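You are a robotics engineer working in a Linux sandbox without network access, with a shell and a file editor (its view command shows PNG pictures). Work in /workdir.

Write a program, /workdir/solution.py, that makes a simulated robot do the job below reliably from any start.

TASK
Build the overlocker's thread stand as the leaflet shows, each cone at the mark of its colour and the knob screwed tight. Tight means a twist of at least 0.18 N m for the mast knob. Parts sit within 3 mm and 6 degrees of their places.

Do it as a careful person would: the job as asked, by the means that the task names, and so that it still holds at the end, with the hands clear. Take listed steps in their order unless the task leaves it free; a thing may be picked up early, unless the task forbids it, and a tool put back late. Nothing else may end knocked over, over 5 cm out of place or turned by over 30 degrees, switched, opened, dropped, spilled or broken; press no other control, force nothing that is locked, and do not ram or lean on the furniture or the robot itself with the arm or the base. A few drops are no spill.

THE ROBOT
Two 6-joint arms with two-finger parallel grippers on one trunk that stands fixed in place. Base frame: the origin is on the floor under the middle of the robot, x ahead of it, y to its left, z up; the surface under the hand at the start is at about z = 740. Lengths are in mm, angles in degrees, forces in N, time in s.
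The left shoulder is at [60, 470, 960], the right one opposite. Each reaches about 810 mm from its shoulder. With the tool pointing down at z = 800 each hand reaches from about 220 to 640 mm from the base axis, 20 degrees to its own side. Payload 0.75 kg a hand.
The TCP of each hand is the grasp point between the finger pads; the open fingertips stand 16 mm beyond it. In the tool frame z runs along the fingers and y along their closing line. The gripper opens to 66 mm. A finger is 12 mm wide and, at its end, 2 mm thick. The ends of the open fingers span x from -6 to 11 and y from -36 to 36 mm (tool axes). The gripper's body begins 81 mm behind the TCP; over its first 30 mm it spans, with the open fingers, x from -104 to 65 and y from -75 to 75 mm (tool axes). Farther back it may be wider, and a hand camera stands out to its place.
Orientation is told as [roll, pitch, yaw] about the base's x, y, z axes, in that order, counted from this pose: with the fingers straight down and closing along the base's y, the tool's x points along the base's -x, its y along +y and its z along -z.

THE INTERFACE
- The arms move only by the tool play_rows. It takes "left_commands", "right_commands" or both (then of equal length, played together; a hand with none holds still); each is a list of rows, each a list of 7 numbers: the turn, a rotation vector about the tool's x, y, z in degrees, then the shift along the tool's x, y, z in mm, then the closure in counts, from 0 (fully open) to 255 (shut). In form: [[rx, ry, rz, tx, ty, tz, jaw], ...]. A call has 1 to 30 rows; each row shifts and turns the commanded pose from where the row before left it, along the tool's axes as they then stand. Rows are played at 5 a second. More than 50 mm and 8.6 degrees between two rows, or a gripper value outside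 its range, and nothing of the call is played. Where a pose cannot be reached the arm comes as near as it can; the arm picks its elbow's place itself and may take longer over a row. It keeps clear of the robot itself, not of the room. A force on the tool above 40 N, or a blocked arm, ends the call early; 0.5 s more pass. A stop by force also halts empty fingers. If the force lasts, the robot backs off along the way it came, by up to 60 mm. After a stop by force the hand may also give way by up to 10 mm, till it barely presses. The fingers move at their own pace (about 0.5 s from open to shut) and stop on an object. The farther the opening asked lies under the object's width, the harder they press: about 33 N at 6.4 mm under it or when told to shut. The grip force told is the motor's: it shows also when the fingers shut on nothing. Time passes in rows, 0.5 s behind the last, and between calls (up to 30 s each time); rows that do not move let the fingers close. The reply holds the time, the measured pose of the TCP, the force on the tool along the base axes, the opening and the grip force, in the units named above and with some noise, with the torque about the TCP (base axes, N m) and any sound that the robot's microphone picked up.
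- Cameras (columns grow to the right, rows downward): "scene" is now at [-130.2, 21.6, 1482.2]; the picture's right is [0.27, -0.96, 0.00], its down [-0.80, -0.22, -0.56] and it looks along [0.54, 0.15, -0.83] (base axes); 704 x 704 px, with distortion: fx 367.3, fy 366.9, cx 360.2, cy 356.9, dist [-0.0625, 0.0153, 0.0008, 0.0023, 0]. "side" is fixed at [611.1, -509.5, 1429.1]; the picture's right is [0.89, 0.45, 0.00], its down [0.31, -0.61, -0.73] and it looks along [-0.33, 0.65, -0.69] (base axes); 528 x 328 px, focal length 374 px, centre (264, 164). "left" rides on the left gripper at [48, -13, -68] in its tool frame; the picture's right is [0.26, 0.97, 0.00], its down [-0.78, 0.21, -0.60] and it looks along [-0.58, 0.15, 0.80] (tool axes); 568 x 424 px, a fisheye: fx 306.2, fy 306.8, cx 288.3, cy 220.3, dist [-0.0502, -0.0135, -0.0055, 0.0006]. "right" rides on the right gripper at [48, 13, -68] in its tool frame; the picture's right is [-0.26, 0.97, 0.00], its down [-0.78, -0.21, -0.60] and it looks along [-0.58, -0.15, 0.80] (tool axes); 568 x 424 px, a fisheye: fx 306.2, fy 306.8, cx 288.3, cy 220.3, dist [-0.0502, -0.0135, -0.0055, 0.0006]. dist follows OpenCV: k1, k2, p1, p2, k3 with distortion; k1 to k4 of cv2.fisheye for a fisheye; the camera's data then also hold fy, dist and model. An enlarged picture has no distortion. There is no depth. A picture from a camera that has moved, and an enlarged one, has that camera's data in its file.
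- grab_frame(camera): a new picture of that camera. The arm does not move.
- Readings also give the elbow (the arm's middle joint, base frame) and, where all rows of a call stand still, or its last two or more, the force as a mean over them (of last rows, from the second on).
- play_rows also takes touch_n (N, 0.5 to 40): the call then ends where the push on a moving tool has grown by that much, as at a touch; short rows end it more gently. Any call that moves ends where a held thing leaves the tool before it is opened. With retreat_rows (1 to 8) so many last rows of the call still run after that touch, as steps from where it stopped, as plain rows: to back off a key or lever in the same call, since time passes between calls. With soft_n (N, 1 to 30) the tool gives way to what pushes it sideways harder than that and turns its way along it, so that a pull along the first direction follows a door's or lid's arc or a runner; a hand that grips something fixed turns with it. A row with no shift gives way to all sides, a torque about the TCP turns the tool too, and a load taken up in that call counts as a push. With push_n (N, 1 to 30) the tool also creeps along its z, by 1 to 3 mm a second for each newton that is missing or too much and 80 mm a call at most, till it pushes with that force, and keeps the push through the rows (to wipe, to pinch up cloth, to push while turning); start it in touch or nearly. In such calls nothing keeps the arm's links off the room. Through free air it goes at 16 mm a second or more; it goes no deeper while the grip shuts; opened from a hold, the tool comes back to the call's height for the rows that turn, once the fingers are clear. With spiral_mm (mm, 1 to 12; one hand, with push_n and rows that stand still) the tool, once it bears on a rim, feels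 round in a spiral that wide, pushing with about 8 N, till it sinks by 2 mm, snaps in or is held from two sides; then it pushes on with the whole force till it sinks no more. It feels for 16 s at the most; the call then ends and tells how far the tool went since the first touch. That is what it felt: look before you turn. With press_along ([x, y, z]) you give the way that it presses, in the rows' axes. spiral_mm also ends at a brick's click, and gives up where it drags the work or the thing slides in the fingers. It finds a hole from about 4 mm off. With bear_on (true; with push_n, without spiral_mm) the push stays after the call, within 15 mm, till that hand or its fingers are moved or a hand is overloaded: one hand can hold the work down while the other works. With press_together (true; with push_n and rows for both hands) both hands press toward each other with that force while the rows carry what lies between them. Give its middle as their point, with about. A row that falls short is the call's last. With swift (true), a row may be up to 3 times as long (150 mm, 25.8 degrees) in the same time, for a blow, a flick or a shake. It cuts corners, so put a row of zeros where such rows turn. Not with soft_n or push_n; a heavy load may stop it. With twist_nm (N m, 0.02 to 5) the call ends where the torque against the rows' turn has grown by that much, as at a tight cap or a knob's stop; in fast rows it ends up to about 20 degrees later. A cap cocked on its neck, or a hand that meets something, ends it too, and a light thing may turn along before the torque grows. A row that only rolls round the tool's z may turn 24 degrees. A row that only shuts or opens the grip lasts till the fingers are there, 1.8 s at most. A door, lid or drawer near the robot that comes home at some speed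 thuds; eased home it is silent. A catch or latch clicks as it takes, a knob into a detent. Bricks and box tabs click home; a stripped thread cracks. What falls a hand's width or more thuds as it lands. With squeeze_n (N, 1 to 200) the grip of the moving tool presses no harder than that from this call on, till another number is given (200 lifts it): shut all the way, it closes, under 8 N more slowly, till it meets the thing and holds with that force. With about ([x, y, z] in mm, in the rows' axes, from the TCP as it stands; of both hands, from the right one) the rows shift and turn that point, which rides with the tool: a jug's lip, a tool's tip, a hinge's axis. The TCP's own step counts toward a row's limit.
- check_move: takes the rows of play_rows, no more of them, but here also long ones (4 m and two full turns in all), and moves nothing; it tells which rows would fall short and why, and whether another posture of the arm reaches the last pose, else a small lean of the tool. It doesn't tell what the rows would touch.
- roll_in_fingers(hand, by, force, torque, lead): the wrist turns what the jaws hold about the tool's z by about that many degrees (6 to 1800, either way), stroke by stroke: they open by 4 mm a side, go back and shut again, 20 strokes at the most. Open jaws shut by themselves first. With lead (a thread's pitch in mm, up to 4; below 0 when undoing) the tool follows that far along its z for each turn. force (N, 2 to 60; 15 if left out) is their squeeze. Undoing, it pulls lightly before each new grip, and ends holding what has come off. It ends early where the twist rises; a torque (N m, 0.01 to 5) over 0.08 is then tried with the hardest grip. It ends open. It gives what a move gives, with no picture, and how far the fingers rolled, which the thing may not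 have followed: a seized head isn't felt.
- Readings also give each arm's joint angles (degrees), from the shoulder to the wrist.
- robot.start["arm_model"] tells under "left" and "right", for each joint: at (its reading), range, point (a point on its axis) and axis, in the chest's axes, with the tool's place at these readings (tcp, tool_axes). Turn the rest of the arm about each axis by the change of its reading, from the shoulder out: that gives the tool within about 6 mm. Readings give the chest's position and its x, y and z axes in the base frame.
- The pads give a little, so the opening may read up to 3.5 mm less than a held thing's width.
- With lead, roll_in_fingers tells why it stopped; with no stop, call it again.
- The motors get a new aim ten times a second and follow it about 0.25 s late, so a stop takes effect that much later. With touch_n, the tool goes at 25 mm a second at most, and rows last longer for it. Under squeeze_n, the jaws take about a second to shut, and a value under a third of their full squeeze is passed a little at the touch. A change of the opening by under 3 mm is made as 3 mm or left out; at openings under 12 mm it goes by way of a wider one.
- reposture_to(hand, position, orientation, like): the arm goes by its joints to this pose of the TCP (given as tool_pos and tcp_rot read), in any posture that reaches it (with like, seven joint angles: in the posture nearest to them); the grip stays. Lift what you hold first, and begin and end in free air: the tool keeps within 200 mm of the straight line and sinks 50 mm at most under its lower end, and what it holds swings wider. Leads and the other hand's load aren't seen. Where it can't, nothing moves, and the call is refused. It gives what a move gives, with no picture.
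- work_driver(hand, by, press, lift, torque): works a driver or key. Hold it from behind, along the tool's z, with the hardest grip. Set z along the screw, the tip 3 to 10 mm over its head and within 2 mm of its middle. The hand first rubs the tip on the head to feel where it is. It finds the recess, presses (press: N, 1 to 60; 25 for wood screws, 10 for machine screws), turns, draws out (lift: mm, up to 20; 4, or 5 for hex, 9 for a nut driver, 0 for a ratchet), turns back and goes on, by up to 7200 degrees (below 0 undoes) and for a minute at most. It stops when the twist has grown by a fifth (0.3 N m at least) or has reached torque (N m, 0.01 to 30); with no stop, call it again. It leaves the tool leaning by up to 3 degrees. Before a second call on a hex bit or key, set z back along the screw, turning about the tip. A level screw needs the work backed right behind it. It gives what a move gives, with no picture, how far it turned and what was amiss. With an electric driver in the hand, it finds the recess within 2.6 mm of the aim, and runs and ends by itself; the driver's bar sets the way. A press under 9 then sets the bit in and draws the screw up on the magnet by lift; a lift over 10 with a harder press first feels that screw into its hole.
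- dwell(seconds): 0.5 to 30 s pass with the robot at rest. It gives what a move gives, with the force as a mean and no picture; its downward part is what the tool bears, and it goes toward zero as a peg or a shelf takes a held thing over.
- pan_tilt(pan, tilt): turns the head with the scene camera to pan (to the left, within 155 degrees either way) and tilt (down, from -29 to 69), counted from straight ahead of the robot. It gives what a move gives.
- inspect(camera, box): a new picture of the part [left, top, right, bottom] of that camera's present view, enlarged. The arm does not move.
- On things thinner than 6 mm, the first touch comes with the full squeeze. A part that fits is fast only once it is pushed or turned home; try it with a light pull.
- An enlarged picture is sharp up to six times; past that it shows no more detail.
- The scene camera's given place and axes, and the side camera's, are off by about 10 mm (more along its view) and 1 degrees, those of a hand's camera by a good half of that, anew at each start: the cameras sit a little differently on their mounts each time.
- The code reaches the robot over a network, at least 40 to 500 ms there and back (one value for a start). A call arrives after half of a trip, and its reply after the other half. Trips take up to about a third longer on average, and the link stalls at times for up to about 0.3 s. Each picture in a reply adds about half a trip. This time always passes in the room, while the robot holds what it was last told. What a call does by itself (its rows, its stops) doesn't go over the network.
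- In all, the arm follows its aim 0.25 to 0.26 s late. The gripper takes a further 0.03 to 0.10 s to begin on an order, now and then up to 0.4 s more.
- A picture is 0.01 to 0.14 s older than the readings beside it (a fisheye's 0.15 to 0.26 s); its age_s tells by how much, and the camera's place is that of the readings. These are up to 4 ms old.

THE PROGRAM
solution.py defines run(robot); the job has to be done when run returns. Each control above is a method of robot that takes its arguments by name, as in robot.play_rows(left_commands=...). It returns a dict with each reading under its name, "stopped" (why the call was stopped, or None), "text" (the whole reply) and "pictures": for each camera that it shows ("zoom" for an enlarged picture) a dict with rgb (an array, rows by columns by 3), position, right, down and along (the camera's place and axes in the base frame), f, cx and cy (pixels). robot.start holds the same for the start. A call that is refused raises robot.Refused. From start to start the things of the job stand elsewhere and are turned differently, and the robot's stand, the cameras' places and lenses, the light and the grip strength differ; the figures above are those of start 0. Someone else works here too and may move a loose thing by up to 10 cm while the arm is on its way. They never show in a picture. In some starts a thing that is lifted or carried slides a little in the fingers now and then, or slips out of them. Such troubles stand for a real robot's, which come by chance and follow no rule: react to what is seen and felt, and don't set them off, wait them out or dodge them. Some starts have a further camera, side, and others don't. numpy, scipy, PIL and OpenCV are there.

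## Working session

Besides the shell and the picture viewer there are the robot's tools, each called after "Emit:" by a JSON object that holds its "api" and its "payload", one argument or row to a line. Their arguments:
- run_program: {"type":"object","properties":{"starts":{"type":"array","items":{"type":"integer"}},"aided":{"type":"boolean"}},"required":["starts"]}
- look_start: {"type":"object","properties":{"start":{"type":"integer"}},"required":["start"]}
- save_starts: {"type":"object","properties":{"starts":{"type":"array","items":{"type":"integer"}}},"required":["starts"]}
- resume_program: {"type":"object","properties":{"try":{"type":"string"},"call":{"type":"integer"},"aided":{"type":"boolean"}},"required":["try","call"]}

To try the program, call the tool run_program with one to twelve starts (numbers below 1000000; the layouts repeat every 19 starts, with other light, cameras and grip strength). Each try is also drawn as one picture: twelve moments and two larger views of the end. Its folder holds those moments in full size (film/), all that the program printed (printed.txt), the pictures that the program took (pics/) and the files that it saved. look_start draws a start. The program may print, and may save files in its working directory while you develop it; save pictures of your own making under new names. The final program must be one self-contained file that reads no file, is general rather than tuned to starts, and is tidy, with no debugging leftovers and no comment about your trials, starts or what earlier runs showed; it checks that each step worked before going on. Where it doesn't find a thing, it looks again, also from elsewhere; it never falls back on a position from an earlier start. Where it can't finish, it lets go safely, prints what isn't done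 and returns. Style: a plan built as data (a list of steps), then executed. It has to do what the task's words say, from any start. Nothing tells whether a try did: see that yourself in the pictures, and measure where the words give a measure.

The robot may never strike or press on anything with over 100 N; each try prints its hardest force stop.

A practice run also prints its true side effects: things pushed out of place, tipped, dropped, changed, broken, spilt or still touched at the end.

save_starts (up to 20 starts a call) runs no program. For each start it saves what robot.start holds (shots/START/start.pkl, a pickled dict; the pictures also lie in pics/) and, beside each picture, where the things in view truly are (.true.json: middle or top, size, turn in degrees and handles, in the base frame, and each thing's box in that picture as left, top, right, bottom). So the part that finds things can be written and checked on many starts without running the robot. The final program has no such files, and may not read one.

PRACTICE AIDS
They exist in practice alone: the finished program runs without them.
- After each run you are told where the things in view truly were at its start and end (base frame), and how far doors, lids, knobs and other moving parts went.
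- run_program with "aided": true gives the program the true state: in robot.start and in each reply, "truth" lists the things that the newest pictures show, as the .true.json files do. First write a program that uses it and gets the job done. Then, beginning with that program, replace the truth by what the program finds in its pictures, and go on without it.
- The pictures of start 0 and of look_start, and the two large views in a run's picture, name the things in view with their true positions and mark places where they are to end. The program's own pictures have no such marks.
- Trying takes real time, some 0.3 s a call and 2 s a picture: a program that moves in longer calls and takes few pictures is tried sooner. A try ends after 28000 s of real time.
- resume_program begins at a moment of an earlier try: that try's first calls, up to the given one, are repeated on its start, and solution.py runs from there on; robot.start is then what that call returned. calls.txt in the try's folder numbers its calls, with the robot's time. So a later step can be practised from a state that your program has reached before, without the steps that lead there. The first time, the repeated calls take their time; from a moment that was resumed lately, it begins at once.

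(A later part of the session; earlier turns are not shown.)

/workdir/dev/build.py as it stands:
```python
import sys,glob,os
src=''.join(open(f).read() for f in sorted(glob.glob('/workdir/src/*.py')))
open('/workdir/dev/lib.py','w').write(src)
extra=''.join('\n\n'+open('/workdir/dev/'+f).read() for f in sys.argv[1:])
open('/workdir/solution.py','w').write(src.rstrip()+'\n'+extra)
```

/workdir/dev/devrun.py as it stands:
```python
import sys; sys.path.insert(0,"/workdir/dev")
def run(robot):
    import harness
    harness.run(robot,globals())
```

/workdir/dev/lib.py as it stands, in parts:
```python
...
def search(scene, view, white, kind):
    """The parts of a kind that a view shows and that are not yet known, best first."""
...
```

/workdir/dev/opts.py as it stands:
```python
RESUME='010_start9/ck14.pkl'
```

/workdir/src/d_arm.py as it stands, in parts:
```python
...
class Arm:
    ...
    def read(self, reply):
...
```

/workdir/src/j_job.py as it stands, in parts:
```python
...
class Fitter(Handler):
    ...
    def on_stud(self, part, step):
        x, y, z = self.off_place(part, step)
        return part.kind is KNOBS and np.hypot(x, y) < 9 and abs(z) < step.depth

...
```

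```bash
cd /workdir; grep -v slide runs/015_start9/notes.txt | cut -c1-200; tail -12 runs/015_start9/truth.txt
```

```text
276 STEP 14 call 139
276 PLAN knob 0 left from [-112.  181.   -5.] tilt 0 None
282 observe 1 left target [ 0.3 -0.1  0.2  0.5 -3.9  0.3]
295 picked True knob w 29.10 grip 17.70
303 measure 2 knob w 29.10 moved [ 0.  -0.1  0.   0.5 -0.1 -1.1] scores ['1.00/21', '1.00/23'] stand 0.83/92 [0.6 0.4 1.5] at [  5.3   2.2 227.7]
303 sight 2 guide bar 0.98/81 [-0.3  0.3 -0.1  1.1 -0.7 -0.7]
311 measure 3 knob w 28.80 moved [ 0.  -0.1  0.   0.2 -0.2 -0.7] scores ['1.00/21', '1.00/20'] stand 0.89/90 [-0.3 -0.4  0.8] at [  1.3   0.9 208.9]
311 sight 3 guide bar 0.99/105 [-0.1 -0.6 -0.   1.1  0.4  0.3]
314     roll 160.00 15 q5 -159.44 Tz 0.09
317 !! choose no way to carry it
317 PRINT knob: no way to carry it
324 observe 4 left knob:found[ -0.  -0. 220.]/2
328 sight 5 knob 0.97/39 [-0.1  0.3  0.   0.8 -1.   1.3]
341     roll 160.00 15 q5 -159.47 Tz 0.01
343 sight 6 knob 0.92/38 [-0.1  0.  -0.   0.4 -0.4  0. ]
356     roll 160.00 15 q5 -159.78 Tz 0.06
358 sight 7 knob 0.97/38 [ 0.1 -0.1 -0.   0.6 -0.3 -0.8]
373     roll 160.00 15 q5 -160.05 Tz 0.05
374 sight 8 knob 0.90/39 [-0.3 -0.3 -0.   0.6 -0.1 -1.6]
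386     roll 160.00 15 q5 -159.60 Tz 0.03
388 sight 9 knob 0.97/39 [ 0.3 -0.2  0.   0.6 -0.5 -2.2]
402     roll 160.00 15 q5 -159.85 Tz 0.06
403 sight 10 knob 0.87/39 [-0.1 -0.6 -0.   0.8 -0.2 -3.3]
416     roll 160.00 15 q5 -159.44 Tz 0.05
417 sight 11 knob 0.97/39 [-0.3  0.1 -0.   0.7 -0.3 -0.4]
428 STOP left stopped in row 14 (left hand): the torque grew by the amount asked; the commanded pose is now the measured one
428     roll 160.00 15 q5 -31.55 Tz -0.04
430 sight 12 knob 0.92/36 [ 0.4  0.1 -0.  -0.1  0.  -1.9]
438 STOP left stopped in row 8 (left hand): the torque grew by the amount asked; the commanded pose is now the measured one
438     roll -90.00 2 q5 147.71 Tz 0.09
439     roll -154.71 2 q5 153.91 Tz -0.03
446 sight 13 guide bar 0.97/58 [ 1.1  0.2 -2.8  0.2 -0.   0. ]
448 sight 14 knob 0.95/39 [ 0.3  0.1 -0.   0.  -0.5  1.4]
448 confirm True knob
448 STEP 15 call 230
457 cpu 3.37
#196 t=381.1 mas.knob[508, 156, 978]/0 gui.bar[508, 156, 959]/0
#197 t=386.4 mas.knob[507, 155, 977]/0
#202 t=395.0 mas.knob[508, 156, 977]/0
#204 t=401.7 mas.knob[506, 155, 980]/0 squ.mast[507, 155, 873]/0 gui.bar[506, 155, 962]/0
#205 t=403.2 mas.knob[507, 155, 976]/0
#209 t=410.4 mas.knob[508, 156, 976]/0
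#210 t=415.6 mas.knob[506, 154, 975]/0 gui.bar[506, 155, 959]/0
#211 t=417.1 mas.knob[507, 155, 975]/0
#216 t=428.0 mas.knob[508, 155, 978]/0 gui.bar[508, 155, 962]/0
#220 t=434.2 mas.knob[508, 156, 975]/0 squ.mast[507, 156, 869]/0
#222 t=439.4 squ.mast[507, 155, 870]/0
#224 t=441.9 gui.bar[507, 155, 963]/0
```

```bash
cd /workdir/dev; sed -i 's/return part.kind is KNOBS and np.hypot(x, y) < 9 and abs(z) < step.depth/return part.kind is KNOBS and np.hypot(x, y) < 9 and abs(z) < step.depth + 5/' ../src/j_job.py; echo "STOP=99" > opts.py; python3 build.py devrun.py; python3 -c "import lib"
cat > /workdir/dev/rep.py <<'E'
"""short report of runs: python3 rep.py 016"""
import sys,glob,re
for d in sorted(glob.glob(f'/workdir/runs/*_start*')):
    if d.split('/')[-1][:3] not in sys.argv[1:] and d.split('/')[-1] not in sys.argv[1:]: continue
    L=open(d+'/notes.txt').read().split('\n'); print('==',d.split('/')[-1]); step=-1; nm=0
    ts=[int(l.split()[0]) for l in L if ' STEP ' in l]; print('  steps',[b-a for a,b in zip(ts,ts[1:])],[l for l in L if ' cpu ' in l])
    for l in L:
        if ' STEP ' in l: step=l.split()[2]
        if re.search(r'PRINT|LOST|GAVE|Traceback|Error|TEXT|confirm False|picked False|STOP (?!.*torque grew)',l): print('  ',step,l[:170])
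E
```

```text
(no output)
```

Emit:
{"api": "run_program", "payload": {
  "starts": [114,116,117,120,122,123,124,126],
  "aided": true
}}

```text
start 114: the program ran to its end; ended at 847 s after 570 calls; force stops 1, the hardest at 40 N; side effects: none; picture: runs/016_start114/film.png
truly, at the start (base frame, mm): foam pad middle [462.0, -30.0, 753.0], turned -90.0 degrees; centring insert middle [292.0, -10.0, 769.0], turned -90.0 degrees; yellow overlock cone middle [442.0, 445.0, 801.0], turned -90.0 degrees; foam pad middle [483.0, -140.0, 753.0], turned 6.0 degrees; centring insert middle [414.0, -202.0, 765.0], turned -104.0 degrees; green overlock cone middle [355.0, 675.0, 764.0], turned 173.0 degrees; foam pad middle [375.0, -30.0, 753.0], turned -90.0 degrees; centring insert middle [217.0, -10.0, 769.0], turned -90.0 degrees; red overlock cone middle [446.0, 583.0, 801.0], turned 79.0 degrees; foam pad middle [375.0, -120.0, 753.0], turned -90.0 degrees; centring insert middle [280.0, -139.0, 769.0], turned -130.0 degrees; blue overlock cone middle [347.0, 445.0, 801.0], turned -90.0 degrees; square mast middle [302.0, 204.0, 765.0], turned 177.0 degrees; thread guide bar middle [230.0, 205.0, 765.0], turned -90.0 degrees; mast knob middle [309.0, 374.0, 759.0], turned 54.0 degrees; thread stand board middle [342.0, 205.0, 749.0], turned -90.0 degrees
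truly, at the end (base frame, mm): foam pad middle [406.0, 253.0, 767.0], turned 46.0 degrees; centring insert middle [406.0, 252.0, 792.0], turned -90.0 degrees; yellow overlock cone middle [406.0, 327.0, 824.0], turned -134.0 degrees; foam pad middle [407.0, 82.0, 767.0], turned -3.0 degrees; centring insert middle [407.0, 82.0, 792.0], turned 32.0 degrees; green overlock cone middle [406.0, 251.0, 824.0], turned -150.0 degrees; foam pad middle [406.0, 328.0, 767.0], turned -138.0 degrees; centring insert middle [407.0, 327.0, 792.0], turned -105.0 degrees; red overlock cone middle [406.0, 156.0, 824.0], turned 5.0 degrees; foam pad middle [407.0, 157.0, 767.0], turned -120.0 degrees; centring insert middle [406.0, 157.0, 792.0], turned -144.0 degrees; blue overlock cone middle [406.0, 81.0, 824.0], turned -149.0 degrees; square mast middle [407.0, 205.0, 869.0], turned 0.0 degrees; thread guide bar middle [406.0, 205.0, 959.0], turned -90.0 degrees; mast knob middle [309.0, 374.0, 759.0], turned 54.0 degrees; ribbon reel middle [567.0, -510.0, 749.0], turned -75.0 degrees
the knob could not be fitted

start 116: the program ran to its end; ended at 1052 s after 684 calls; force stops 0; side effects: none; picture: runs/016_start116/film.png
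truly, at the start (base frame, mm): foam pad middle [462.0, -30.0, 753.0], turned -90.0 degrees; centring insert middle [352.0, -198.0, 766.0], turned -39.0 degrees; yellow overlock cone middle [486.0, 490.0, 801.0], turned 179.0 degrees; foam pad middle [422.0, -104.0, 753.0], turned 13.0 degrees; centring insert middle [332.0, -106.0, 769.0], turned 33.0 degrees; green overlock cone middle [276.0, 676.0, 763.0], turned -12.0 degrees; foam pad middle [375.0, -30.0, 753.0], turned -90.0 degrees; centring insert middle [253.0, 1.0, 769.0], turned -64.0 degrees; red overlock cone middle [393.0, 551.0, 801.0], turned 37.0 degrees; foam pad middle [432.0, -199.0, 750.0], turned 14.0 degrees; centring insert middle [217.0, -95.0, 769.0], turned -90.0 degrees; blue overlock cone middle [287.0, 492.0, 801.0], turned 126.0 degrees; square mast middle [302.0, 204.0, 765.0], turned 177.0 degrees; thread guide bar middle [230.0, 205.0, 765.0], turned -90.0 degrees; mast knob middle [247.0, 425.0, 759.0], turned -90.0 degrees; thread stand base middle [407.0, 205.0, 791.0], turned -90.0 degrees
truly, at the end (base frame, mm): foam pad middle [407.0, 253.0, 767.0], turned -151.0 degrees; centring insert middle [407.0, 82.0, 792.0], turned 92.0 degrees; yellow overlock cone middle [407.0, 327.0, 824.0], turned 150.0 degrees; foam pad middle [407.0, 157.0, 767.0], turned -31.0 degrees; centring insert middle [407.0, 157.0, 792.0], turned 3.0 degrees; green overlock cone middle [405.0, 253.0, 824.0], turned 72.0 degrees; foam pad middle [407.0, 329.0, 767.0], turned -120.0 degrees; centring insert middle [407.0, 328.0, 792.0], turned -62.0 degrees; red overlock cone middle [406.0, 158.0, 824.0], turned -23.0 degrees; foam pad middle [407.0, 82.0, 767.0], turned -139.0 degrees; centring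 insert middle [406.0, 253.0, 792.0], turned 163.0 degrees; blue overlock cone middle [407.0, 82.0, 824.0], turned 66.0 degrees; square mast middle [407.0, 205.0, 869.0], turned 0.0 degrees; thread guide bar middle [407.0, 205.0, 959.0], turned -90.0 degrees; mast knob middle [436.0, 217.0, 780.0], turned 177.0 degrees; ribbon reel middle [567.0, -510.0, 749.0], turned -75.0 degrees
the knob could not be fitted

start 117: the program ran to its end; ended at 108 s after 55 calls; force stops 0; side effects: none; picture: runs/016_start117/film.png
truly, at the start (base frame, mm): foam pad middle [462.0, 70.0, 753.0], turned -90.0 degrees; centring insert middle [324.0, 161.0, 769.0], turned 88.0 degrees; yellow overlock cone middle [428.0, 552.0, 801.0], turned -157.0 degrees; foam pad middle [455.0, -65.0, 753.0], turned 82.0 degrees; centring insert middle [286.0, -36.0, 769.0], turned 91.0 degrees; green overlock cone middle [347.0, 640.0, 801.0], turned -90.0 degrees; foam pad middle [375.0, 70.0, 753.0], turned -90.0 degrees; centring insert middle [217.0, 90.0, 769.0], turned -90.0 degrees; red overlock cone middle [554.0, 764.0, 763.0], turned -33.0 degrees; foam pad middle [363.0, -59.0, 753.0], turned -134.0 degrees; centring insert middle [217.0, 5.0, 769.0], turned -90.0 degrees; blue overlock cone middle [347.0, 545.0, 801.0], turned -90.0 degrees; square mast middle [302.0, 304.0, 765.0], turned 176.0 degrees; thread guide bar middle [230.0, 305.0, 765.0], turned -90.0 degrees; mast knob middle [319.0, 452.0, 759.0], turned -42.0 degrees; thread stand base middle [407.0, 305.0, 791.0], turned -90.0 degrees
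truly, at the end (base frame, mm): foam pad middle [462.0, 70.0, 753.0], turned -90.0 degrees; centring insert middle [324.0, 161.0, 769.0], turned 88.0 degrees; yellow overlock cone middle [428.0, 552.0, 801.0], turned -157.0 degrees; foam pad middle [455.0, -65.0, 753.0], turned 82.0 degrees; centring insert middle [286.0, -36.0, 769.0], turned 91.0 degrees; green overlock cone middle [347.0, 640.0, 801.0], turned -90.0 degrees; foam pad middle [375.0, 70.0, 753.0], turned -90.0 degrees; centring insert middle [217.0, 90.0, 769.0], turned -90.0 degrees; red overlock cone middle [554.0, 764.0, 763.0], turned -33.0 degrees; foam pad middle [363.0, -59.0, 753.0], turned -134.0 degrees; centring insert middle [217.0, 5.0, 769.0], turned -90.0 degrees; blue overlock cone middle [347.0, 545.0, 801.0], turned -90.0 degrees; square mast middle [302.0, 304.0, 765.0], turned 176.0 degrees; thread guide bar middle [230.0, 305.0, 765.0], turned -90.0 degrees; mast knob middle [319.0, 452.0, 759.0], turned -42.0 degrees; white sample box left lid wing middle [446.0, -581.0, 741.0], turned to 0.0 degrees (shut 90.0, open 0.0)
truly, parts that move: white sample box left lid wing turns from 90 (shut) to 0 (open) degrees: 0 at the start, 0 to 0 on the way, 0 at the end
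k)
           ~^^^^^^^^
  File "solution.py", line 645, in play
    self.order(self.robot.play_rows, **{self.side + "_commands": rows[first:first + 30]}, **options)
    ~~~~~~~~~~^^^^^^^^^^^^^^^^^^^^^^^^^^^^^^^^^^^^^^^^^^^^^^^^^^^^^^^^^^^^^^^^^^^^^^^^^^^^^^^^^^^^^^
  File "solution.py", line 567, in order
    self.read(control(**arguments))
              ~~~~~~~^^^^^^^^^^^^^
  File "/workdir/dev/harness.py", line 10, in g
    s.truth=r['truth']; now={(t['name'],tuple(t['centre']),t['tilt']) for t in s.truth}
                                                           ~^^^^^^^^
KeyError: 'tilt'

start 120: the program ran to its end; ended at 131 s after 58 calls; force stops 0; side effects: none; picture: runs/016_start120/film.png
truly, at the start (base frame, mm): foam pad middle [462.0, 70.0, 753.0], turned -90.0 degrees; centring insert middle [304.0, 141.0, 769.0], turned 14.0 degrees; yellow overlock cone middle [442.0, 545.0, 801.0], turned -90.0 degrees; foam pad middle [510.0, -22.0, 751.0], turned -136.0 degrees; centring insert middle [306.0, 40.0, 769.0], turned 177.0 degrees; green overlock cone middle [400.0, 684.0, 801.0], turned 148.0 degrees; foam pad middle [375.0, 70.0, 753.0], turned -90.0 degrees; centring insert middle [303.0, -64.0, 769.0], turned 56.0 degrees; red overlock cone middle [593.0, 655.0, 764.0], turned 108.0 degrees; foam pad middle [409.0, -28.0, 753.0], turned -157.0 degrees; centring insert middle [217.0, 5.0, 769.0], turned -90.0 degrees; blue overlock cone middle [367.0, 591.0, 801.0], turned 79.0 degrees; square mast middle [302.0, 304.0, 765.0], turned 177.0 degrees; thread guide bar middle [230.0, 305.0, 765.0], turned -90.0 degrees; mast knob middle [279.0, 476.0, 759.0], turned 51.0 degrees; thread stand base middle [407.0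, 305.0, 791.0], turned -90.0 degrees
truly, at the end (base frame, mm): foam pad middle [462.0, 70.0, 753.0], turned -90.0 degrees; centring insert middle [304.0, 141.0, 769.0], turned 14.0 degrees; yellow overlock cone middle [442.0, 545.0, 801.0], turned -90.0 degrees; foam pad middle [510.0, -22.0, 751.0], turned -136.0 degrees; centring insert middle [306.0, 40.0, 769.0], turned 177.0 degrees; green overlock cone middle [400.0, 684.0, 801.0], turned 148.0 degrees; foam pad middle [375.0, 70.0, 753.0], turned -90.0 degrees; centring insert middle [303.0, -64.0, 769.0], turned 56.0 degrees; red overlock cone middle [593.0, 655.0, 764.0], turned 108.0 degrees; foam pad middle [409.0, -28.0, 753.0], turned -157.0 degrees; centring insert middle [217.0, 5.0, 769.0], turned -90.0 degrees; blue overlock cone middle [367.0, 591.0, 801.0], turned 79.0 degrees; square mast middle [302.0, 304.0, 765.0], turned 177.0 degrees; thread guide bar middle [230.0, 305.0, 765.0], turned -90.0 degrees; mast knob middle [279.0, 476.0, 759.0], turned 51.0 degrees; white sample box left lid wing middle [446.0, -581.0, 741.0], turned to 0.0 degrees (shut 90.0, open 0.0)
truly, parts that move: white sample box left lid wing turns from 90 (shut) to 0 (open) degrees: 0 at the start, 0 to 0 on the way, 0 at the end
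k)
           ~^^^^^^^^
  File "solution.py", line 645, in play
    self.order(self.robot.play_rows, **{self.side + "_commands": rows[first:first + 30]}, **options)
    ~~~~~~~~~~^^^^^^^^^^^^^^^^^^^^^^^^^^^^^^^^^^^^^^^^^^^^^^^^^^^^^^^^^^^^^^^^^^^^^^^^^^^^^^^^^^^^^^
  File "solution.py", line 567, in order
    self.read(control(**arguments))
              ~~~~~~~^^^^^^^^^^^^^
  File "/workdir/dev/harness.py", line 10, in g
    s.truth=r['truth']; now={(t['name'],tuple(t['centre']),t['tilt']) for t in s.truth}
                                                           ~^^^^^^^^
KeyError: 'tilt'

start 122: the program ran to its end; ended at 103 s after 52 calls; force stops 0; side effects: none; picture: runs/016_start122/film.png
truly, at the start (base frame, mm): foam pad middle [307.0, -148.0, 751.0], turned -81.0 degrees; centring insert middle [308.0, 24.0, 769.0], turned -46.0 degrees; yellow overlock cone middle [476.0, 466.0, 801.0], turned 75.0 degrees; foam pad middle [509.0, -137.0, 753.0], turned 138.0 degrees; centring insert middle [318.0, -70.0, 769.0], turned 119.0 degrees; green overlock cone middle [337.0, 638.0, 801.0], turned 168.0 degrees; foam pad middle [425.0, -39.0, 753.0], turned 180.0 degrees; centring insert middle [358.0, 105.0, 769.0], turned 119.0 degrees; red overlock cone middle [573.0, 732.0, 763.0], turned -15.0 degrees; foam pad middle [406.0, -114.0, 753.0], turned 171.0 degrees; centring insert middle [492.0, 28.0, 769.0], turned -105.0 degrees; blue overlock cone middle [390.0, 548.0, 801.0], turned 67.0 degrees; square mast middle [352.0, 254.0, 765.0], turned 176.0 degrees; thread guide bar middle [280.0, 255.0, 765.0], turned -90.0 degrees; mast knob middle [310.0, 503.0, 759.0], turned -57.0 degrees; thread stand board middle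 [392.0, 255.0, 749.0], turned -90.0 degrees
truly, at the end (base frame, mm): foam pad middle [307.0, -148.0, 751.0], turned -81.0 degrees; centring insert middle [308.0, 24.0, 769.0], turned -46.0 degrees; yellow overlock cone middle [476.0, 466.0, 801.0], turned 75.0 degrees; foam pad middle [509.0, -137.0, 753.0], turned 138.0 degrees; centring insert middle [318.0, -70.0, 769.0], turned 119.0 degrees; green overlock cone middle [337.0, 638.0, 801.0], turned 168.0 degrees; foam pad middle [425.0, -39.0, 753.0], turned 180.0 degrees; centring insert middle [358.0, 105.0, 769.0], turned 119.0 degrees; red overlock cone middle [573.0, 732.0, 763.0], turned -15.0 degrees; foam pad middle [406.0, -114.0, 753.0], turned 171.0 degrees; centring insert middle [492.0, 28.0, 769.0], turned -105.0 degrees; blue overlock cone middle [390.0, 548.0, 801.0], turned 67.0 degrees; square mast middle [352.0, 254.0, 765.0], turned 176.0 degrees; thread guide bar middle [280.0, 255.0, 765.0], turned -90.0 degrees; mast knob middle [310.0, 503.0, 759.0], turned -57.0 degrees; white sample box left lid wing middle [496.0, -631.0, 741.0], turned to 0.0 degrees (shut 90.0, open 0.0)
truly, parts that move: white sample box left lid wing turns from 90 (shut) to 0 (open) degrees: 0 at the start, 0 to 0 on the way, 0 at the end
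k)
           ~^^^^^^^^
  File "solution.py", line 645, in play
    self.order(self.robot.play_rows, **{self.side + "_commands": rows[first:first + 30]}, **options)
    ~~~~~~~~~~^^^^^^^^^^^^^^^^^^^^^^^^^^^^^^^^^^^^^^^^^^^^^^^^^^^^^^^^^^^^^^^^^^^^^^^^^^^^^^^^^^^^^^
  File "solution.py", line 567, in order
    self.read(control(**arguments))
              ~~~~~~~^^^^^^^^^^^^^
  File "/workdir/dev/harness.py", line 10, in g
    s.truth=r['truth']; now={(t['name'],tuple(t['centre']),t['tilt']) for t in s.truth}
                                                           ~^^^^^^^^
KeyError: 'tilt'

start 123: the program ran to its end; ended at 1274 s after 685 calls; force stops 0; side effects: none; picture: runs/016_start123/film.png
truly, at the start (base frame, mm): foam pad middle [392.0, -13.0, 753.0], turned -67.0 degrees; centring insert middle [386.0, -223.0, 769.0], turned -84.0 degrees; yellow overlock cone middle [542.0, 395.0, 801.0], turned -90.0 degrees; foam pad middle [507.0, -155.0, 753.0], turned 100.0 degrees; centring insert middle [492.0, -254.0, 765.0], turned 104.0 degrees; green overlock cone middle [510.0, 637.0, 763.0], turned -8.0 degrees; foam pad middle [475.0, -80.0, 753.0], turned -90.0 degrees; centring insert middle [317.0, -60.0, 769.0], turned -90.0 degrees; red overlock cone middle [591.0, 498.0, 801.0], turned 19.0 degrees; foam pad middle [580.0, -249.0, 750.0], turned -12.0 degrees; centring insert middle [376.0, -154.0, 769.0], turned -170.0 degrees; blue overlock cone middle [443.0, 462.0, 801.0], turned 104.0 degrees; square mast middle [402.0, 154.0, 765.0], turned 177.0 degrees; thread guide bar middle [330.0, 155.0, 765.0], turned -90.0 degrees; mast knob middle [395.0, 332.0, 759.0], turned 139.0 degrees; thread stand board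 middle [442.0, 155.0, 749.0], turned -90.0 degrees
truly, at the end (base frame, mm): foam pad middle [508.0, 278.0, 767.0], turned -54.0 degrees; centring insert middle [508.0, 107.0, 792.0], turned 20.0 degrees; yellow overlock cone middle [508.0, 278.0, 824.0], turned -150.0 degrees; foam pad middle [508.0, 106.0, 767.0], turned 179.0 degrees; centring insert middle [507.0, 31.0, 792.0], turned -121.0 degrees; green overlock cone middle [509.0, 203.0, 824.0], turned -30.0 degrees; foam pad middle [507.0, 203.0, 767.0], turned 32.0 degrees; centring insert middle [508.0, 277.0, 792.0], turned -60.0 degrees; red overlock cone middle [508.0, 107.0, 824.0], turned -25.0 degrees; foam pad middle [507.0, 32.0, 767.0], turned 13.0 degrees; centring insert middle [508.0, 203.0, 792.0], turned -81.0 degrees; blue overlock cone middle [508.0, 31.0, 824.0], turned -150.0 degrees; square mast middle [507.0, 155.0, 869.0], turned 2.0 degrees; thread guide bar middle [507.0, 155.0, 959.0], turned -93.0 degrees; mast knob middle [507.0, 155.0, 975.0], turned 19.0 degrees

start 124: the program ran to its end; ended at 375 s after 266 calls; force stops 24, the hardest at 40 N; side effects: none; picture: runs/016_start124/film.png
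truly, at the start (base frame, mm): foam pad middle [505.0, -193.0, 753.0], turned 80.0 degrees; centring insert middle [285.0, -263.0, 769.0], turned -35.0 degrees; yellow overlock cone middle [479.0, 334.0, 801.0], turned 1.0 degrees; foam pad middle [505.0, -271.0, 753.0], turned 86.0 degrees; centring insert middle [292.0, -195.0, 769.0], turned -90.0 degrees; green overlock cone middle [392.0, 452.0, 801.0], turned -150.0 degrees; foam pad middle [387.0, -125.0, 753.0], turned 176.0 degrees; centring insert middle [252.0, -90.0, 769.0], turned -90.0 degrees; red overlock cone middle [588.0, 466.0, 764.0], turned -29.0 degrees; foam pad middle [407.0, -206.0, 753.0], turned 20.0 degrees; centring insert middle [217.0, -195.0, 769.0], turned -90.0 degrees; blue overlock cone middle [357.0, 365.0, 801.0], turned 87.0 degrees; square mast middle [302.0, 104.0, 765.0], turned 176.0 degrees; thread guide bar middle [230.0, 105.0, 765.0], turned -90.0 degrees; mast knob middle [302.0, 246.0, 759.0], turned 179.0 degrees; thread stand base middle [407.0, 105.0, 791.0], turned -90.0 degrees
truly, at the end (base frame, mm): foam pad middle [506.0, -193.0, 753.0], turned 80.0 degrees; centring insert middle [285.0, -263.0, 769.0], turned -35.0 degrees; yellow overlock cone middle [479.0, 334.0, 801.0], turned -5.0 degrees; foam pad middle [506.0, -271.0, 753.0], turned 86.0 degrees; centring insert middle [292.0, -195.0, 769.0], turned -90.0 degrees; green overlock cone middle [392.0, 452.0, 801.0], turned -150.0 degrees; foam pad middle [325.0, -132.0, 753.0], turned -148.0 degrees; centring insert middle [249.0, -83.0, 769.0], turned -96.0 degrees; red overlock cone middle [588.0, 466.0, 764.0], turned -29.0 degrees; foam pad middle [407.0, -206.0, 753.0], turned 20.0 degrees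; centring insert middle [217.0, -195.0, 769.0], turned -90.0 degrees; blue overlock cone middle [357.0, 365.0, 801.0], turned 87.0 degrees; square mast middle [302.0, 103.0, 765.0], turned 176.0 degrees; thread guide bar middle [230.0, 105.0, 765.0], turned -90.0 degrees; mast knob middle [302.0, 246.0, 759.0], turned 179.0 degrees; ribbon reel middle [567.0, -610.0, 749.0], turned -75.0 degrees
the foam pad could not be fitted

start 126: the program ran to its end; ended at 1038 s after 677 calls; force stops 0; side effects: none; picture: runs/016_start126/film.png
truly, at the start (base frame, mm): foam pad middle [494.0, -59.0, 753.0], turned -75.0 degrees; centring insert middle [295.0, -87.0, 769.0], turned 148.0 degrees; yellow overlock cone middle [496.0, 509.0, 801.0], turned 75.0 degrees; foam pad middle [514.0, -151.0, 751.0], turned -179.0 degrees; centring insert middle [292.0, -172.0, 769.0], turned 165.0 degrees; green overlock cone middle [325.0, 677.0, 763.0], turned 30.0 degrees; foam pad middle [375.0, -30.0, 753.0], turned -90.0 degrees; centring insert middle [275.0, 12.0, 769.0], turned -11.0 degrees; red overlock cone middle [468.0, 686.0, 763.0], turned -170.0 degrees; foam pad middle [375.0, -120.0, 753.0], turned -90.0 degrees; centring insert middle [374.0, -202.0, 765.0], turned 98.0 degrees; blue overlock cone middle [307.0, 456.0, 801.0], turned -92.0 degrees; square mast middle [302.0, 204.0, 765.0], turned 175.0 degrees; thread guide bar middle [230.0, 205.0, 765.0], turned -90.0 degrees; mast knob middle [241.0, 450.0, 759.0], turned 96.0 degrees; thread stand base middle [407.0, 205.0, 791.0], turned -90.0 degrees
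truly, at the end (base frame, mm): foam pad middle [407.0, 82.0, 767.0], turned -87.0 degrees; centring insert middle [407.0, 253.0, 792.0], turned 136.0 degrees; yellow overlock cone middle [408.0, 327.0, 824.0], turned 59.0 degrees; foam pad middle [407.0, 157.0, 767.0], turned 105.0 degrees; centring insert middle [407.0, 157.0, 792.0], turned 121.0 degrees; green overlock cone middle [408.0, 253.0, 824.0], turned 46.0 degrees; foam pad middle [408.0, 327.0, 767.0], turned -121.0 degrees; centring insert middle [407.0, 327.0, 792.0], turned 19.0 degrees; red overlock cone middle [407.0, 158.0, 824.0], turned -84.0 degrees; foam pad middle [407.0, 253.0, 767.0], turned 45.0 degrees; centring insert middle [407.0, 82.0, 792.0], turned -127.0 degrees; blue overlock cone middle [408.0, 83.0, 824.0], turned -136.0 degrees; square mast middle [407.0, 205.0, 869.0], turned -1.0 degrees; thread guide bar middle [407.0, 205.0, 959.0], turned -90.0 degrees; mast knob middle [207.0, 371.0, 759.0], turned 98.0 degrees; thread stand base middle [407.0, 205.0, 791.0], turned -90.0 degrees
the knob could not be fitted
```

```bash
cd /workdir/dev; python3 rep.py 016
```

```text
== 016_start114
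  steps [176, 36, 39, 37, 38, 33, 31, 41, 33, 82, 38, 32, 77, 32] ['847 cpu 98.25']
   0 106 observe 17 left yellow cone:found[ 34. 240.  38.]/0 guide bar:LOST[-177.    0.    1.]/0
   0 232 STOP left stopped in row 1 (left hand): the force on the tool passed its limit at 40 N (the readings are from after the stop); the commanded pose is now the measured 
   12 676 PRINT mast: no way to carry it
   12 681 PRINT mast: no way to carry it
   12 685 PRINT mast: no way to carry it
   12 691 PRINT mast: no way to carry it
   12 696 PRINT mast: no way to carry it
   14 785 PRINT knob: no way to carry it
   14 794 PRINT knob: no way to carry it
   14 800 PRINT knob: no way to carry it
   14 805 PRINT knob: no way to carry it
   14 812 PRINT knob: no way to carry it
   14 817 PRINT knob: no way to carry it
   14 823 PRINT knob: no way to carry it
   14 830 PRINT knob: no way to carry it
   14 835 PRINT knob: no way to carry it
   14 840 PRINT knob: no way to carry it
   14 844 GAVE UP the knob could not be fitted
== 016_start116
  steps [123, 31, 53, 41, 39, 39, 36, 42, 36, 82, 33, 34, 42, 30] ['1052 cpu 92.04']
   0 98 observe 17 left blue cone:found[-119.  286.   38.]/0 guide bar:LOST[-177.    0.    1.]/0
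   0 123 observe 21 left green cone:LOST[-128.  468.   -1.]/98
   2 251 STOP left stopped in row 4 (left hand): the held thing left the tool; the commanded pose is now the measured one
   2 251 PRINT foam pad: the left arm was stopped
   2 254 STOP left stopped in row 5 (left hand): the held thing left the tool; the commanded pose is now the measured one
   2 254 PRINT foam pad: the left arm was stopped
   14 719 PRINT knob: no way to carry it
   14 733 TEXT ["left hand out of reach, approached as far as the arm can: row 3 (row 3: the arm would meet the robot's body; short by 7.0 mm and 0.0 degrees)"]
   14 735 TEXT ["left hand out of reach, approached as far as the arm can: row 1 (row 1: the arm would meet the robot's body; short by 5.0 mm and 1.0 degrees)"]
   14 736 TEXT ["left hand out of reach, approached as far as the arm can: row 1 (row 1: the arm would meet the robot's body; short by 8.0 mm and 0.0 degrees)"]
   14 736 TEXT ["left hand out of reach, approached as far as the arm can: row 1 (row 1: the arm would meet the robot's body; short by 16.0 mm and 2.0 degrees)"]
   14 737 TEXT ["left hand out of reach, approached as far as the arm can: row 1 (row 1: the arm would meet the robot's body; short by 19.0 mm and 2.0 degrees)"]
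   14 737 PRINT knob: the fingers did not get round the knob
   14 756 TEXT ["left hand out of reach, approached as far as the arm can: row 1 (row 1: the arm would meet the robot's body; short by 4.0 mm and 1.0 degrees)"]
   14 757 TEXT ["left hand out of reach, approached as far as the arm can: row 1 (row 1: the arm would meet the robot's body; short by 26.0 mm and 5.0 degrees)"]
   14 758 TEXT ["left hand out of reach, approached as far as the arm can: row 1 (row 1: the arm would meet the robot's body; short by 27.0 mm and 5.0 degrees)"]
   14 758 PRINT knob: the fingers did not get round the knob
   14 758 TEXT ["left hand out of reach, approached as far as the arm can: row 1 (row 1: the arm would meet the robot's body; short by 23.0 mm and 3.0 degrees)"]
   14 796 TEXT ['heard: thud']
   14 803 picked False knob w 66.00 grip 0.00
   14 808 observe 92 left knob:LOST[31. 14. 14.]/90
   14 986 PRINT knob: not found: knob
   14 1009 PRINT knob: no way to carry it
   14 1020 PRINT knob: no way to carry it
   14 1027 PRINT knob: no way to carry it
   14 1034 PRINT knob: no way to carry it
   14 1041 PRINT knob: no way to carry it
   14 1046 GAVE UP the knob could not be fitted
== 016_start117
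  steps [] ['105 cpu 25.06']
   0 91 observe 17 left yellow cone:found[ 21. 247.  38.]/0 blue cone:found[-59. 240.  37.]/0 guide bar:LOST[-177.    0.    2.]/0
   0 105 Traceback (most recent call last):
   0 KeyError: 'tilt'
== 016_start120
  steps [] ['128 cpu 29.93']
   0 101 observe 17 left yellow cone:found[ 36. 241.  38.]/0 blue cone:found[-39. 287.  37.]/0 guide bar:LOST[-177.   -0.    0.]/0
   0 110 observe 18 left guide bar:found[-177.   -0.    1.]/1 mast:LOST[-92. -17.   2.]/90
   0 128 Traceback (most recent call last):
   0 KeyError: 'tilt'
== 016_start122
  steps [] ['100 cpu 20.32']
   0 100 Traceback (most recent call last):
   0 KeyError: 'tilt'
== 016_start123
  steps [148, 47, 88, 139, 51, 49, 48, 49, 45, 114, 47, 46, 51, 83, 189] ['1274 cpu 79.95']
   3 368 observe 38 right foam pad:LOST[  75. -406.  -13.]/13 target [ 0.2 -0.2  0.2  2.1  0.5 -0.2]
   3 368 picked False foam pad w 64.10 grip 0.00
   9 794 PRINT green cone: the fingers did not get round the green cone
   13 1012 STOP left stopped in row 4 (left hand): the held thing left the tool; the commanded pose is now the measured one
   13 1012 PRINT guide bar: the left arm was stopped
== 016_start124
  steps [] ['375 cpu 40.45']
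   0 102 observe 17 left yellow cone:found[ 74. 228.  36.]/0 blue cone:found[-49. 259.  37.]/1 guide bar:LOST[-177.    0.    2.]/0
   0 236 STOP left stopped in row 5 (left hand): the force on the tool passed its limit at 40 N (the readings are from after the stop); the commanded pose is now the measured 
   0 236 PRINT foam pad: the left arm was stopped
   0 238 PRINT foam pad: there is no place to put the foam pad down
   0 240 PRINT foam pad: there is no place to put the foam pad down
   0 242 PRINT foam pad: there is no place to put the foam pad down
   0 245 PRINT foam pad: there is no place to put the foam pad down
   0 247 PRINT foam pad: there is no place to put the foam pad down
   0 249 PRINT foam pad: there is no place to put the foam pad down
   0 252 PRINT foam pad: there is no place to put the foam pad down
   0 255 PRINT foam pad: there is no place to put the foam pad down
   0 257 PRINT foam pad: there is no place to put the foam pad down
   0 260 PRINT foam pad: there is no place to put the foam pad down
   0 276 STOP left stopped in row 4 (left hand): the force on the tool passed its limit at 40 N (the readings are from after the stop); the commanded pose is now the measured 
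   0 281 STOP left stopped in row 3 (left hand): the force on the tool passed its limit at 40 N (the readings are from after the stop); the commanded pose is now the measured 
   0 283 STOP left stopped in row 3 (left hand): the force on the tool passed its limit at 40 N (the readings are from after the stop); the commanded pose is now the measured 
   0 285 STOP left stopped in row 3 (left hand): the force on the tool passed its limit at 40 N (the readings are from after the stop); the commanded pose is now the measured 
   0 287 STOP left stopped in row 3 (left hand): the force on the tool passed its limit at 40 N (the readings are from after the stop); the commanded pose is now the measured 
   0 289 STOP left stopped in row 3 (left hand): the force on the tool passed its limit at 40 N (the readings are from after the stop); the commanded pose is now the measured 
   0 289 PRINT foam pad: there is no place to put the foam pad down
   0 293 STOP left stopped in row 3 (left hand): the force on the tool passed its limit at 40 N (the readings are from after the stop); the commanded pose is now the measured 
   0 295 STOP left stopped in row 3 (left hand): the force on the tool passed its limit at 40 N (the readings are from after the stop); the commanded pose is now the measured 
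   0 295 PRINT foam pad: there is no place to put the foam pad down
   0 300 STOP left stopped in row 3 (left hand): the force on the tool passed its limit at 40 N (the readings are from after the stop); the commanded pose is now the measured 
   0 304 STOP left stopped in row 3 (left hand): the force on the tool passed its limit at 40 N (the readings are from after the stop); the commanded pose is now the measured 
   0 304 PRINT foam pad: there is no place to put the foam pad down
   0 309 STOP left stopped in row 3 (left hand): the force on the tool passed its limit at 40 N (the readings are from after the stop); the commanded pose is now the measured 
   0 313 STOP left stopped in row 3 (left hand): the force on the tool passed its limit at 40 N (the readings are from after the stop); the commanded pose is now the measured 
   0 313 PRINT foam pad: there is no place to put the foam pad down
   0 317 STOP left stopped in row 3 (left hand): the force on the tool passed its limit at 40 N (the readings are from after the stop); the commanded pose is now the measured 
   0 322 STOP left stopped in row 4 (left hand): the force on the tool passed its limit at 40 N (the readings are from after the stop); the commanded pose is now the measured 
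   0 322 PRINT foam pad: there is no place to put the foam pad down
   0 327 STOP left stopped in row 4 (left hand): the force on the tool passed its limit at 40 N (the readings are from after the stop); the commanded pose is now the measured 
   0 331 STOP left stopped in row 3 (left hand): the force on the tool passed its limit at 40 N (the readings are from after the stop); the commanded pose is now the measured 
   0 331 PRINT foam pad: there is no place to put the foam pad down
   0 335 STOP left stopped in row 3 (left hand): the force on the tool passed its limit at 40 N (the readings are from after the stop); the commanded pose is now the measured 
   0 340 STOP left stopped in row 3 (left hand): the force on the tool passed its limit at 40 N (the readings are from after the stop); the commanded pose is now the measured 
   0 340 PRINT foam pad: there is no place to put the foam pad down
   0 344 STOP left stopped in row 4 (left hand): the force on the tool passed its limit at 40 N (the readings are from after the stop); the commanded pose is now the measured 
   0 349 STOP left stopped in row 3 (left hand): the force on the tool passed its limit at 40 N (the readings are from after the stop); the commanded pose is now the measured 
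   0 349 PRINT foam pad: there is no place to put the foam pad down
   0 353 STOP left stopped in row 3 (left hand): the force on the tool passed its limit at 40 N (the readings are from after the stop); the commanded pose is now the measured 
   0 358 STOP left stopped in row 3 (left hand): the force on the tool passed its limit at 40 N (the readings are from after the stop); the commanded pose is now the measured 
   0 358 PRINT foam pad: there is no place to put the foam pad down
   0 358 GAVE UP the foam pad could not be fitted
   0 360 STOP left stopped in row 3 (left hand): the force on the tool passed its limit at 40 N (the readings are from after the stop); the commanded pose is now the measured 
   0 361 STOP left stopped in row 1 (left hand): the force on the tool changed by as much as was asked; the commanded pose now lies on the row's line, as far along as the tool
== 016_start126
  steps [119, 38, 93, 38, 41, 56, 37, 40, 39, 82, 80, 37, 51, 31] ['1038 cpu 85.74']
   5 404 PRINT centring insert: the fingers did not get round the centring insert
   10 690 picked False red cone w 65.50 grip 0.10
   14 854 picked False knob w 65.90 grip 0.00
   14 862 picked False knob w 65.90 grip 0.00
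   14 877 TEXT ["left hand out of reach, approached as far as the arm can: row 2 (row 2: the arm would meet the robot's body; short by 8.0 mm and 0.0 degrees)"]
   14 878 TEXT ["left hand out of reach, approached as far as the arm can: row 1 (row 1: the arm would meet the robot's body; short by 9.0 mm and 1.0 degrees)"]
   14 879 TEXT ["left hand out of reach, approached as far as the arm can: row 1 (row 1: the arm would meet the robot's body; short by 5.0 mm and 1.0 degrees)"]
   14 881 TEXT ["left hand out of reach, approached as far as the arm can: row 7 (row 7: the arm would meet the robot's body; short by 5.0 mm and 0.0 degrees)"]
   14 882 TEXT ["left hand out of reach, approached as far as the arm can: row 2 (row 2: the arm would meet the robot's body; short by 18.0 mm and 1.0 degrees)"]
   14 883 TEXT ["left hand out of reach, approached as far as the arm can: row 1 (row 1: the arm would meet the robot's body; short by 24.0 mm and 3.0 degrees)"]
   14 883 PRINT knob: the fingers did not get round the knob
   14 884 TEXT ["left hand out of reach, approached as far as the arm can: row 1 (row 1: the arm would meet the robot's body; short by 17.0 mm and 1.0 degrees)"]
   14 885 TEXT ["left hand out of reach, approached as far as the arm can: row 1 (row 1: the arm would meet the robot's body; short by 7.0 mm and 1.0 degrees)"]
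   14 895 TEXT ["left hand out of reach, approached as far as the arm can: row 2 (row 2: the arm would meet the robot's body; short by 6.0 mm and 0.0 degrees)"]
   14 896 TEXT ["left hand out of reach, approached as far as the arm can: row 1 (row 1: the arm would meet the robot's body; short by 9.0 mm and 1.0 degrees)"]
   14 897 TEXT ["left hand out of reach, approached as far as the arm can: row 1 (row 1: the arm would meet the robot's body; short by 7.0 mm and 1.0 degrees)"]
   14 899 TEXT ["left hand out of reach, approached as far as the arm can: row 6 (row 6: the arm would meet the robot's body; short by 4.0 mm and 0.0 degrees)"]
   14 900 TEXT ["left hand out of reach, approached as far as the arm can: row 1 (row 1: the arm would meet the robot's body; short by 5.0 mm and 1.0 degrees)"]
   14 901 TEXT ["left hand out of reach, approached as far as the arm can: row 1 (row 1: the arm would meet the robot's body; short by 25.0 mm and 4.0 degrees)"]
   14 901 PRINT knob: the fingers did not get round the knob
   14 902 TEXT ["left hand out of reach, approached as far as the arm can: row 2 (row 2: the arm would meet the robot's body; short by 19.0 mm and 2.0 degrees)"]
   14 915 TEXT ["left hand out of reach, approached as far as the arm can: row 7 (row 7: the arm would meet the robot's body; short by 8.0 mm and 1.0 degrees)"]
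   14 916 TEXT ["left hand out of reach, approached as far as the arm can: row 1 (row 1: the arm would meet the robot's body; short by 19.0 mm and 4.0 degrees)"]
   14 917 TEXT ["left hand out of reach, approached as far as the arm can: row 1 (row 1: the arm would meet the robot's body; short by 22.0 mm and 4.0 degrees)"]
   14 918 TEXT ["left hand out of reach, approached as far as the arm can: row 1 (row 1: the arm would meet the robot's body; short by 38.0 mm and 6.0 degrees)"]
   14 918 TEXT ["left hand out of reach, approached as far as the arm can: row 1 (row 1: the arm would meet the robot's body; short by 26.0 mm and 4.0 degrees)"]
   14 919 TEXT ["left hand out of reach, approached as far as the arm can: row 1 (row 1: the arm would meet the robot's body; short by 23.0 mm and 4.0 degrees)"]
   14 919 PRINT knob: the fingers did not get round the knob
   14 934 TEXT ["left hand out of reach, approached as far as the arm can: row 9 (row 9: the arm would meet the robot's body; short by 7.0 mm and 1.0 degrees)"]
   14 934 TEXT ["left hand out of reach, approached as far as the arm can: row 1 (row 1: the arm would meet the robot's body; short by 35.0 mm and 6.0 degrees)"]
   14 935 TEXT ["left hand out of reach, approached as far as the arm can: row 1 (row 1: the arm would meet the robot's body; short by 37.0 mm and 6.0 degrees)"]
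   14 936 TEXT ["left hand out of reach, approached as far as the arm can: row 1 (row 1: the arm would meet the robot's body; short by 23.0 mm and 4.0 degrees)"]
   14 937 TEXT ["left hand out of reach, approached as far as the arm can: row 1 (row 1: the arm would meet the robot's body; short by 42.0 mm and 6.0 degrees)"]
   14 938 TEXT ["left hand out of reach, approached as far as the arm can: row 1 (row 1: the arm would meet the robot's body; short by 38.0 mm and 6.0 degrees)"]
   14 938 PRINT knob: the fingers did not get round the knob
   14 939 TEXT ["left hand out of reach, approached as far as the arm can: row 1 (row 1: the arm would meet the robot's body; short by 28.0 mm and 3.0 degrees)"]
   14 949 TEXT ["left hand out of reach, approached as far as the arm can: row 3 (row 3: the arm would meet the robot's body; short by 14.0 mm and 1.0 degrees)"]
   14 950 TEXT ["left hand out of reach, approached as far as the arm can: row 1 (row 1: the arm would meet the robot's body; short by 9.0 mm and 1.0 degrees)"]
   14 951 TEXT ["left hand out of reach, approached as far as the arm can: row 1 (row 1: the arm would meet the robot's body; short by 6.0 mm and 1.0 degrees)"]
   14 952 TEXT ["left hand out of reach, approached as far as the arm can: row 1 (row 1: the arm would meet the robot's body; short by 3.0 mm and 1.0 degrees)"]
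   14 953 TEXT ["left hand out of reach, approached as far as the arm can: row 1 (row 1: the arm would meet the robot's body; short by 18.0 mm and 4.0 degrees)"]
   14 954 TEXT ["left hand out of reach, approached as far as the arm can: row 1 (row 1: the arm would meet the robot's body; short by 21.0 mm and 4.0 degrees)"]
   14 954 PRINT knob: the fingers did not get round the knob
   14 954 TEXT ["left hand out of reach, approached as far as the arm can: row 1 (row 1: the arm would meet the robot's body; short by 38.0 mm and 6.0 degrees)"]
   14 967 TEXT ["left hand out of reach, approached as far as the arm can: row 3 (row 3: the arm would meet the robot's body; short by 11.0 mm and 1.0 degrees)"]
   14 968 TEXT ["left hand out of reach, approached as far as the arm can: row 1 (row 1: the arm would meet the robot's body; short by 8.0 mm and 1.0 degrees)"]
   14 968 TEXT ["left hand out of reach, approached as far as the arm can: row 1 (row 1: the arm would meet the robot's body; short by 6.0 mm and 1.0 degrees)"]
   14 970 TEXT ["left hand out of reach, approached as far as the arm can: row 6 (row 6: the arm would meet the robot's body; short by 5.0 mm and 0.0 degrees)"]
   14 971 TEXT ["left hand out of reach, approached as far as the arm can: row 2 (row 2: the arm would meet the robot's body; short by 8.0 mm and 1.0 degrees)"]
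   14 972 TEXT ["left hand out of reach, approached as far as the arm can: row 1 (row 1: the arm would meet the robot's body; short by 9.0 mm and 2.0 degrees)"]
   14 972 PRINT knob: the fingers did not get round the knob
   14 973 TEXT ["left hand out of reach, approached as far as the arm can: row 1 (row 1: the arm would meet the robot's body; short by 38.0 mm and 5.0 degrees)"]
   14 985 TEXT ["left hand out of reach, approached as far as the arm can: row 3 (row 3: the arm would meet the robot's body; short by 10.0 mm and 1.0 degrees)"]
   14 986 TEXT ["left hand out of reach, approached as far as the arm can: row 1 (row 1: the arm would meet the robot's body; short by 7.0 mm and 1.0 degrees)"]
   14 986 TEXT ["left hand out of reach, approached as far as the arm can: row 1 (row 1: the arm would meet the robot's body; short by 6.0 mm and 1.0 degrees)"]
   14 988 TEXT ["left hand out of reach, approached as far as the arm can: row 6 (row 6: the arm would meet the robot's body; short by 4.0 mm and 0.0 degrees)"]
   14 989 TEXT ["left hand out of reach, approached as far as the arm can: row 1 (row 1: the arm would meet the robot's body; short by 8.0 mm and 1.0 degrees)"]
   14 990 TEXT ["left hand out of reach, approached as far as the arm can: row 1 (row 1: the arm would meet the robot's body; short by 5.0 mm and 1.0 degrees)"]
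   14 990 PRINT knob: the fingers did not get round the knob
   14 1004 TEXT ["left hand out of reach, approached as far as the arm can: row 1 (row 1: the arm would meet the robot's body; short by 5.0 mm and 1.0 degrees)"]
   14 1005 TEXT ["left hand out of reach, approached as far as the arm can: row 1 (row 1: the arm would meet the robot's body; short by 17.0 mm and 4.0 degrees)"]
   14 1006 TEXT ["left hand out of reach, approached as far as the arm can: row 1 (row 1: the arm would meet the robot's body; short by 16.0 mm and 3.0 degrees)"]
   14 1007 TEXT ["left hand out of reach, approached as far as the arm can: row 1 (row 1: the arm would meet the robot's body; short by 13.0 mm and 3.0 degrees)"]
   14 1007 PRINT knob: the fingers did not get round the knob
   14 1009 TEXT ["left hand out of reach, approached as far as the arm can: row 1 (row 1: the arm would meet the robot's body; short by 14.0 mm and 4.0 degrees)"]
   14 1021 TEXT ["left hand out of reach, approached as far as the arm can: row 1 (row 1: the arm would meet the robot's body; short by 6.0 mm and 1.0 degrees)"]
   14 1022 TEXT ["left hand out of reach, approached as far as the arm can: row 1 (row 1: the arm would meet the robot's body; short by 4.0 mm and 1.0 degrees)"]
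   14 1023 TEXT ["left hand out of reach, approached as far as the arm can: row 4 (row 4: the arm would meet the robot's body; short by 4.0 mm and 0.0 degrees)"]
   14 1024 TEXT ["left hand out of reach, approached as far as the arm can: row 1 (row 1: the arm would meet the robot's body; short by 15.0 mm and 3.0 degrees)"]
   14 1025 TEXT ["left hand out of reach, approached as far as the arm can: row 1 (row 1: the arm would meet the robot's body; short by 16.0 mm and 3.0 degrees)"]
   14 1025 PRINT knob: the fingers did not get round the knob
   14 1026 TEXT ["left hand out of reach, approached as far as the arm can: row 1 (row 1: the arm would meet the robot's body; short by 26.0 mm and 4.0 degrees)"]
   14 1032 GAVE UP the knob could not be fitted
```

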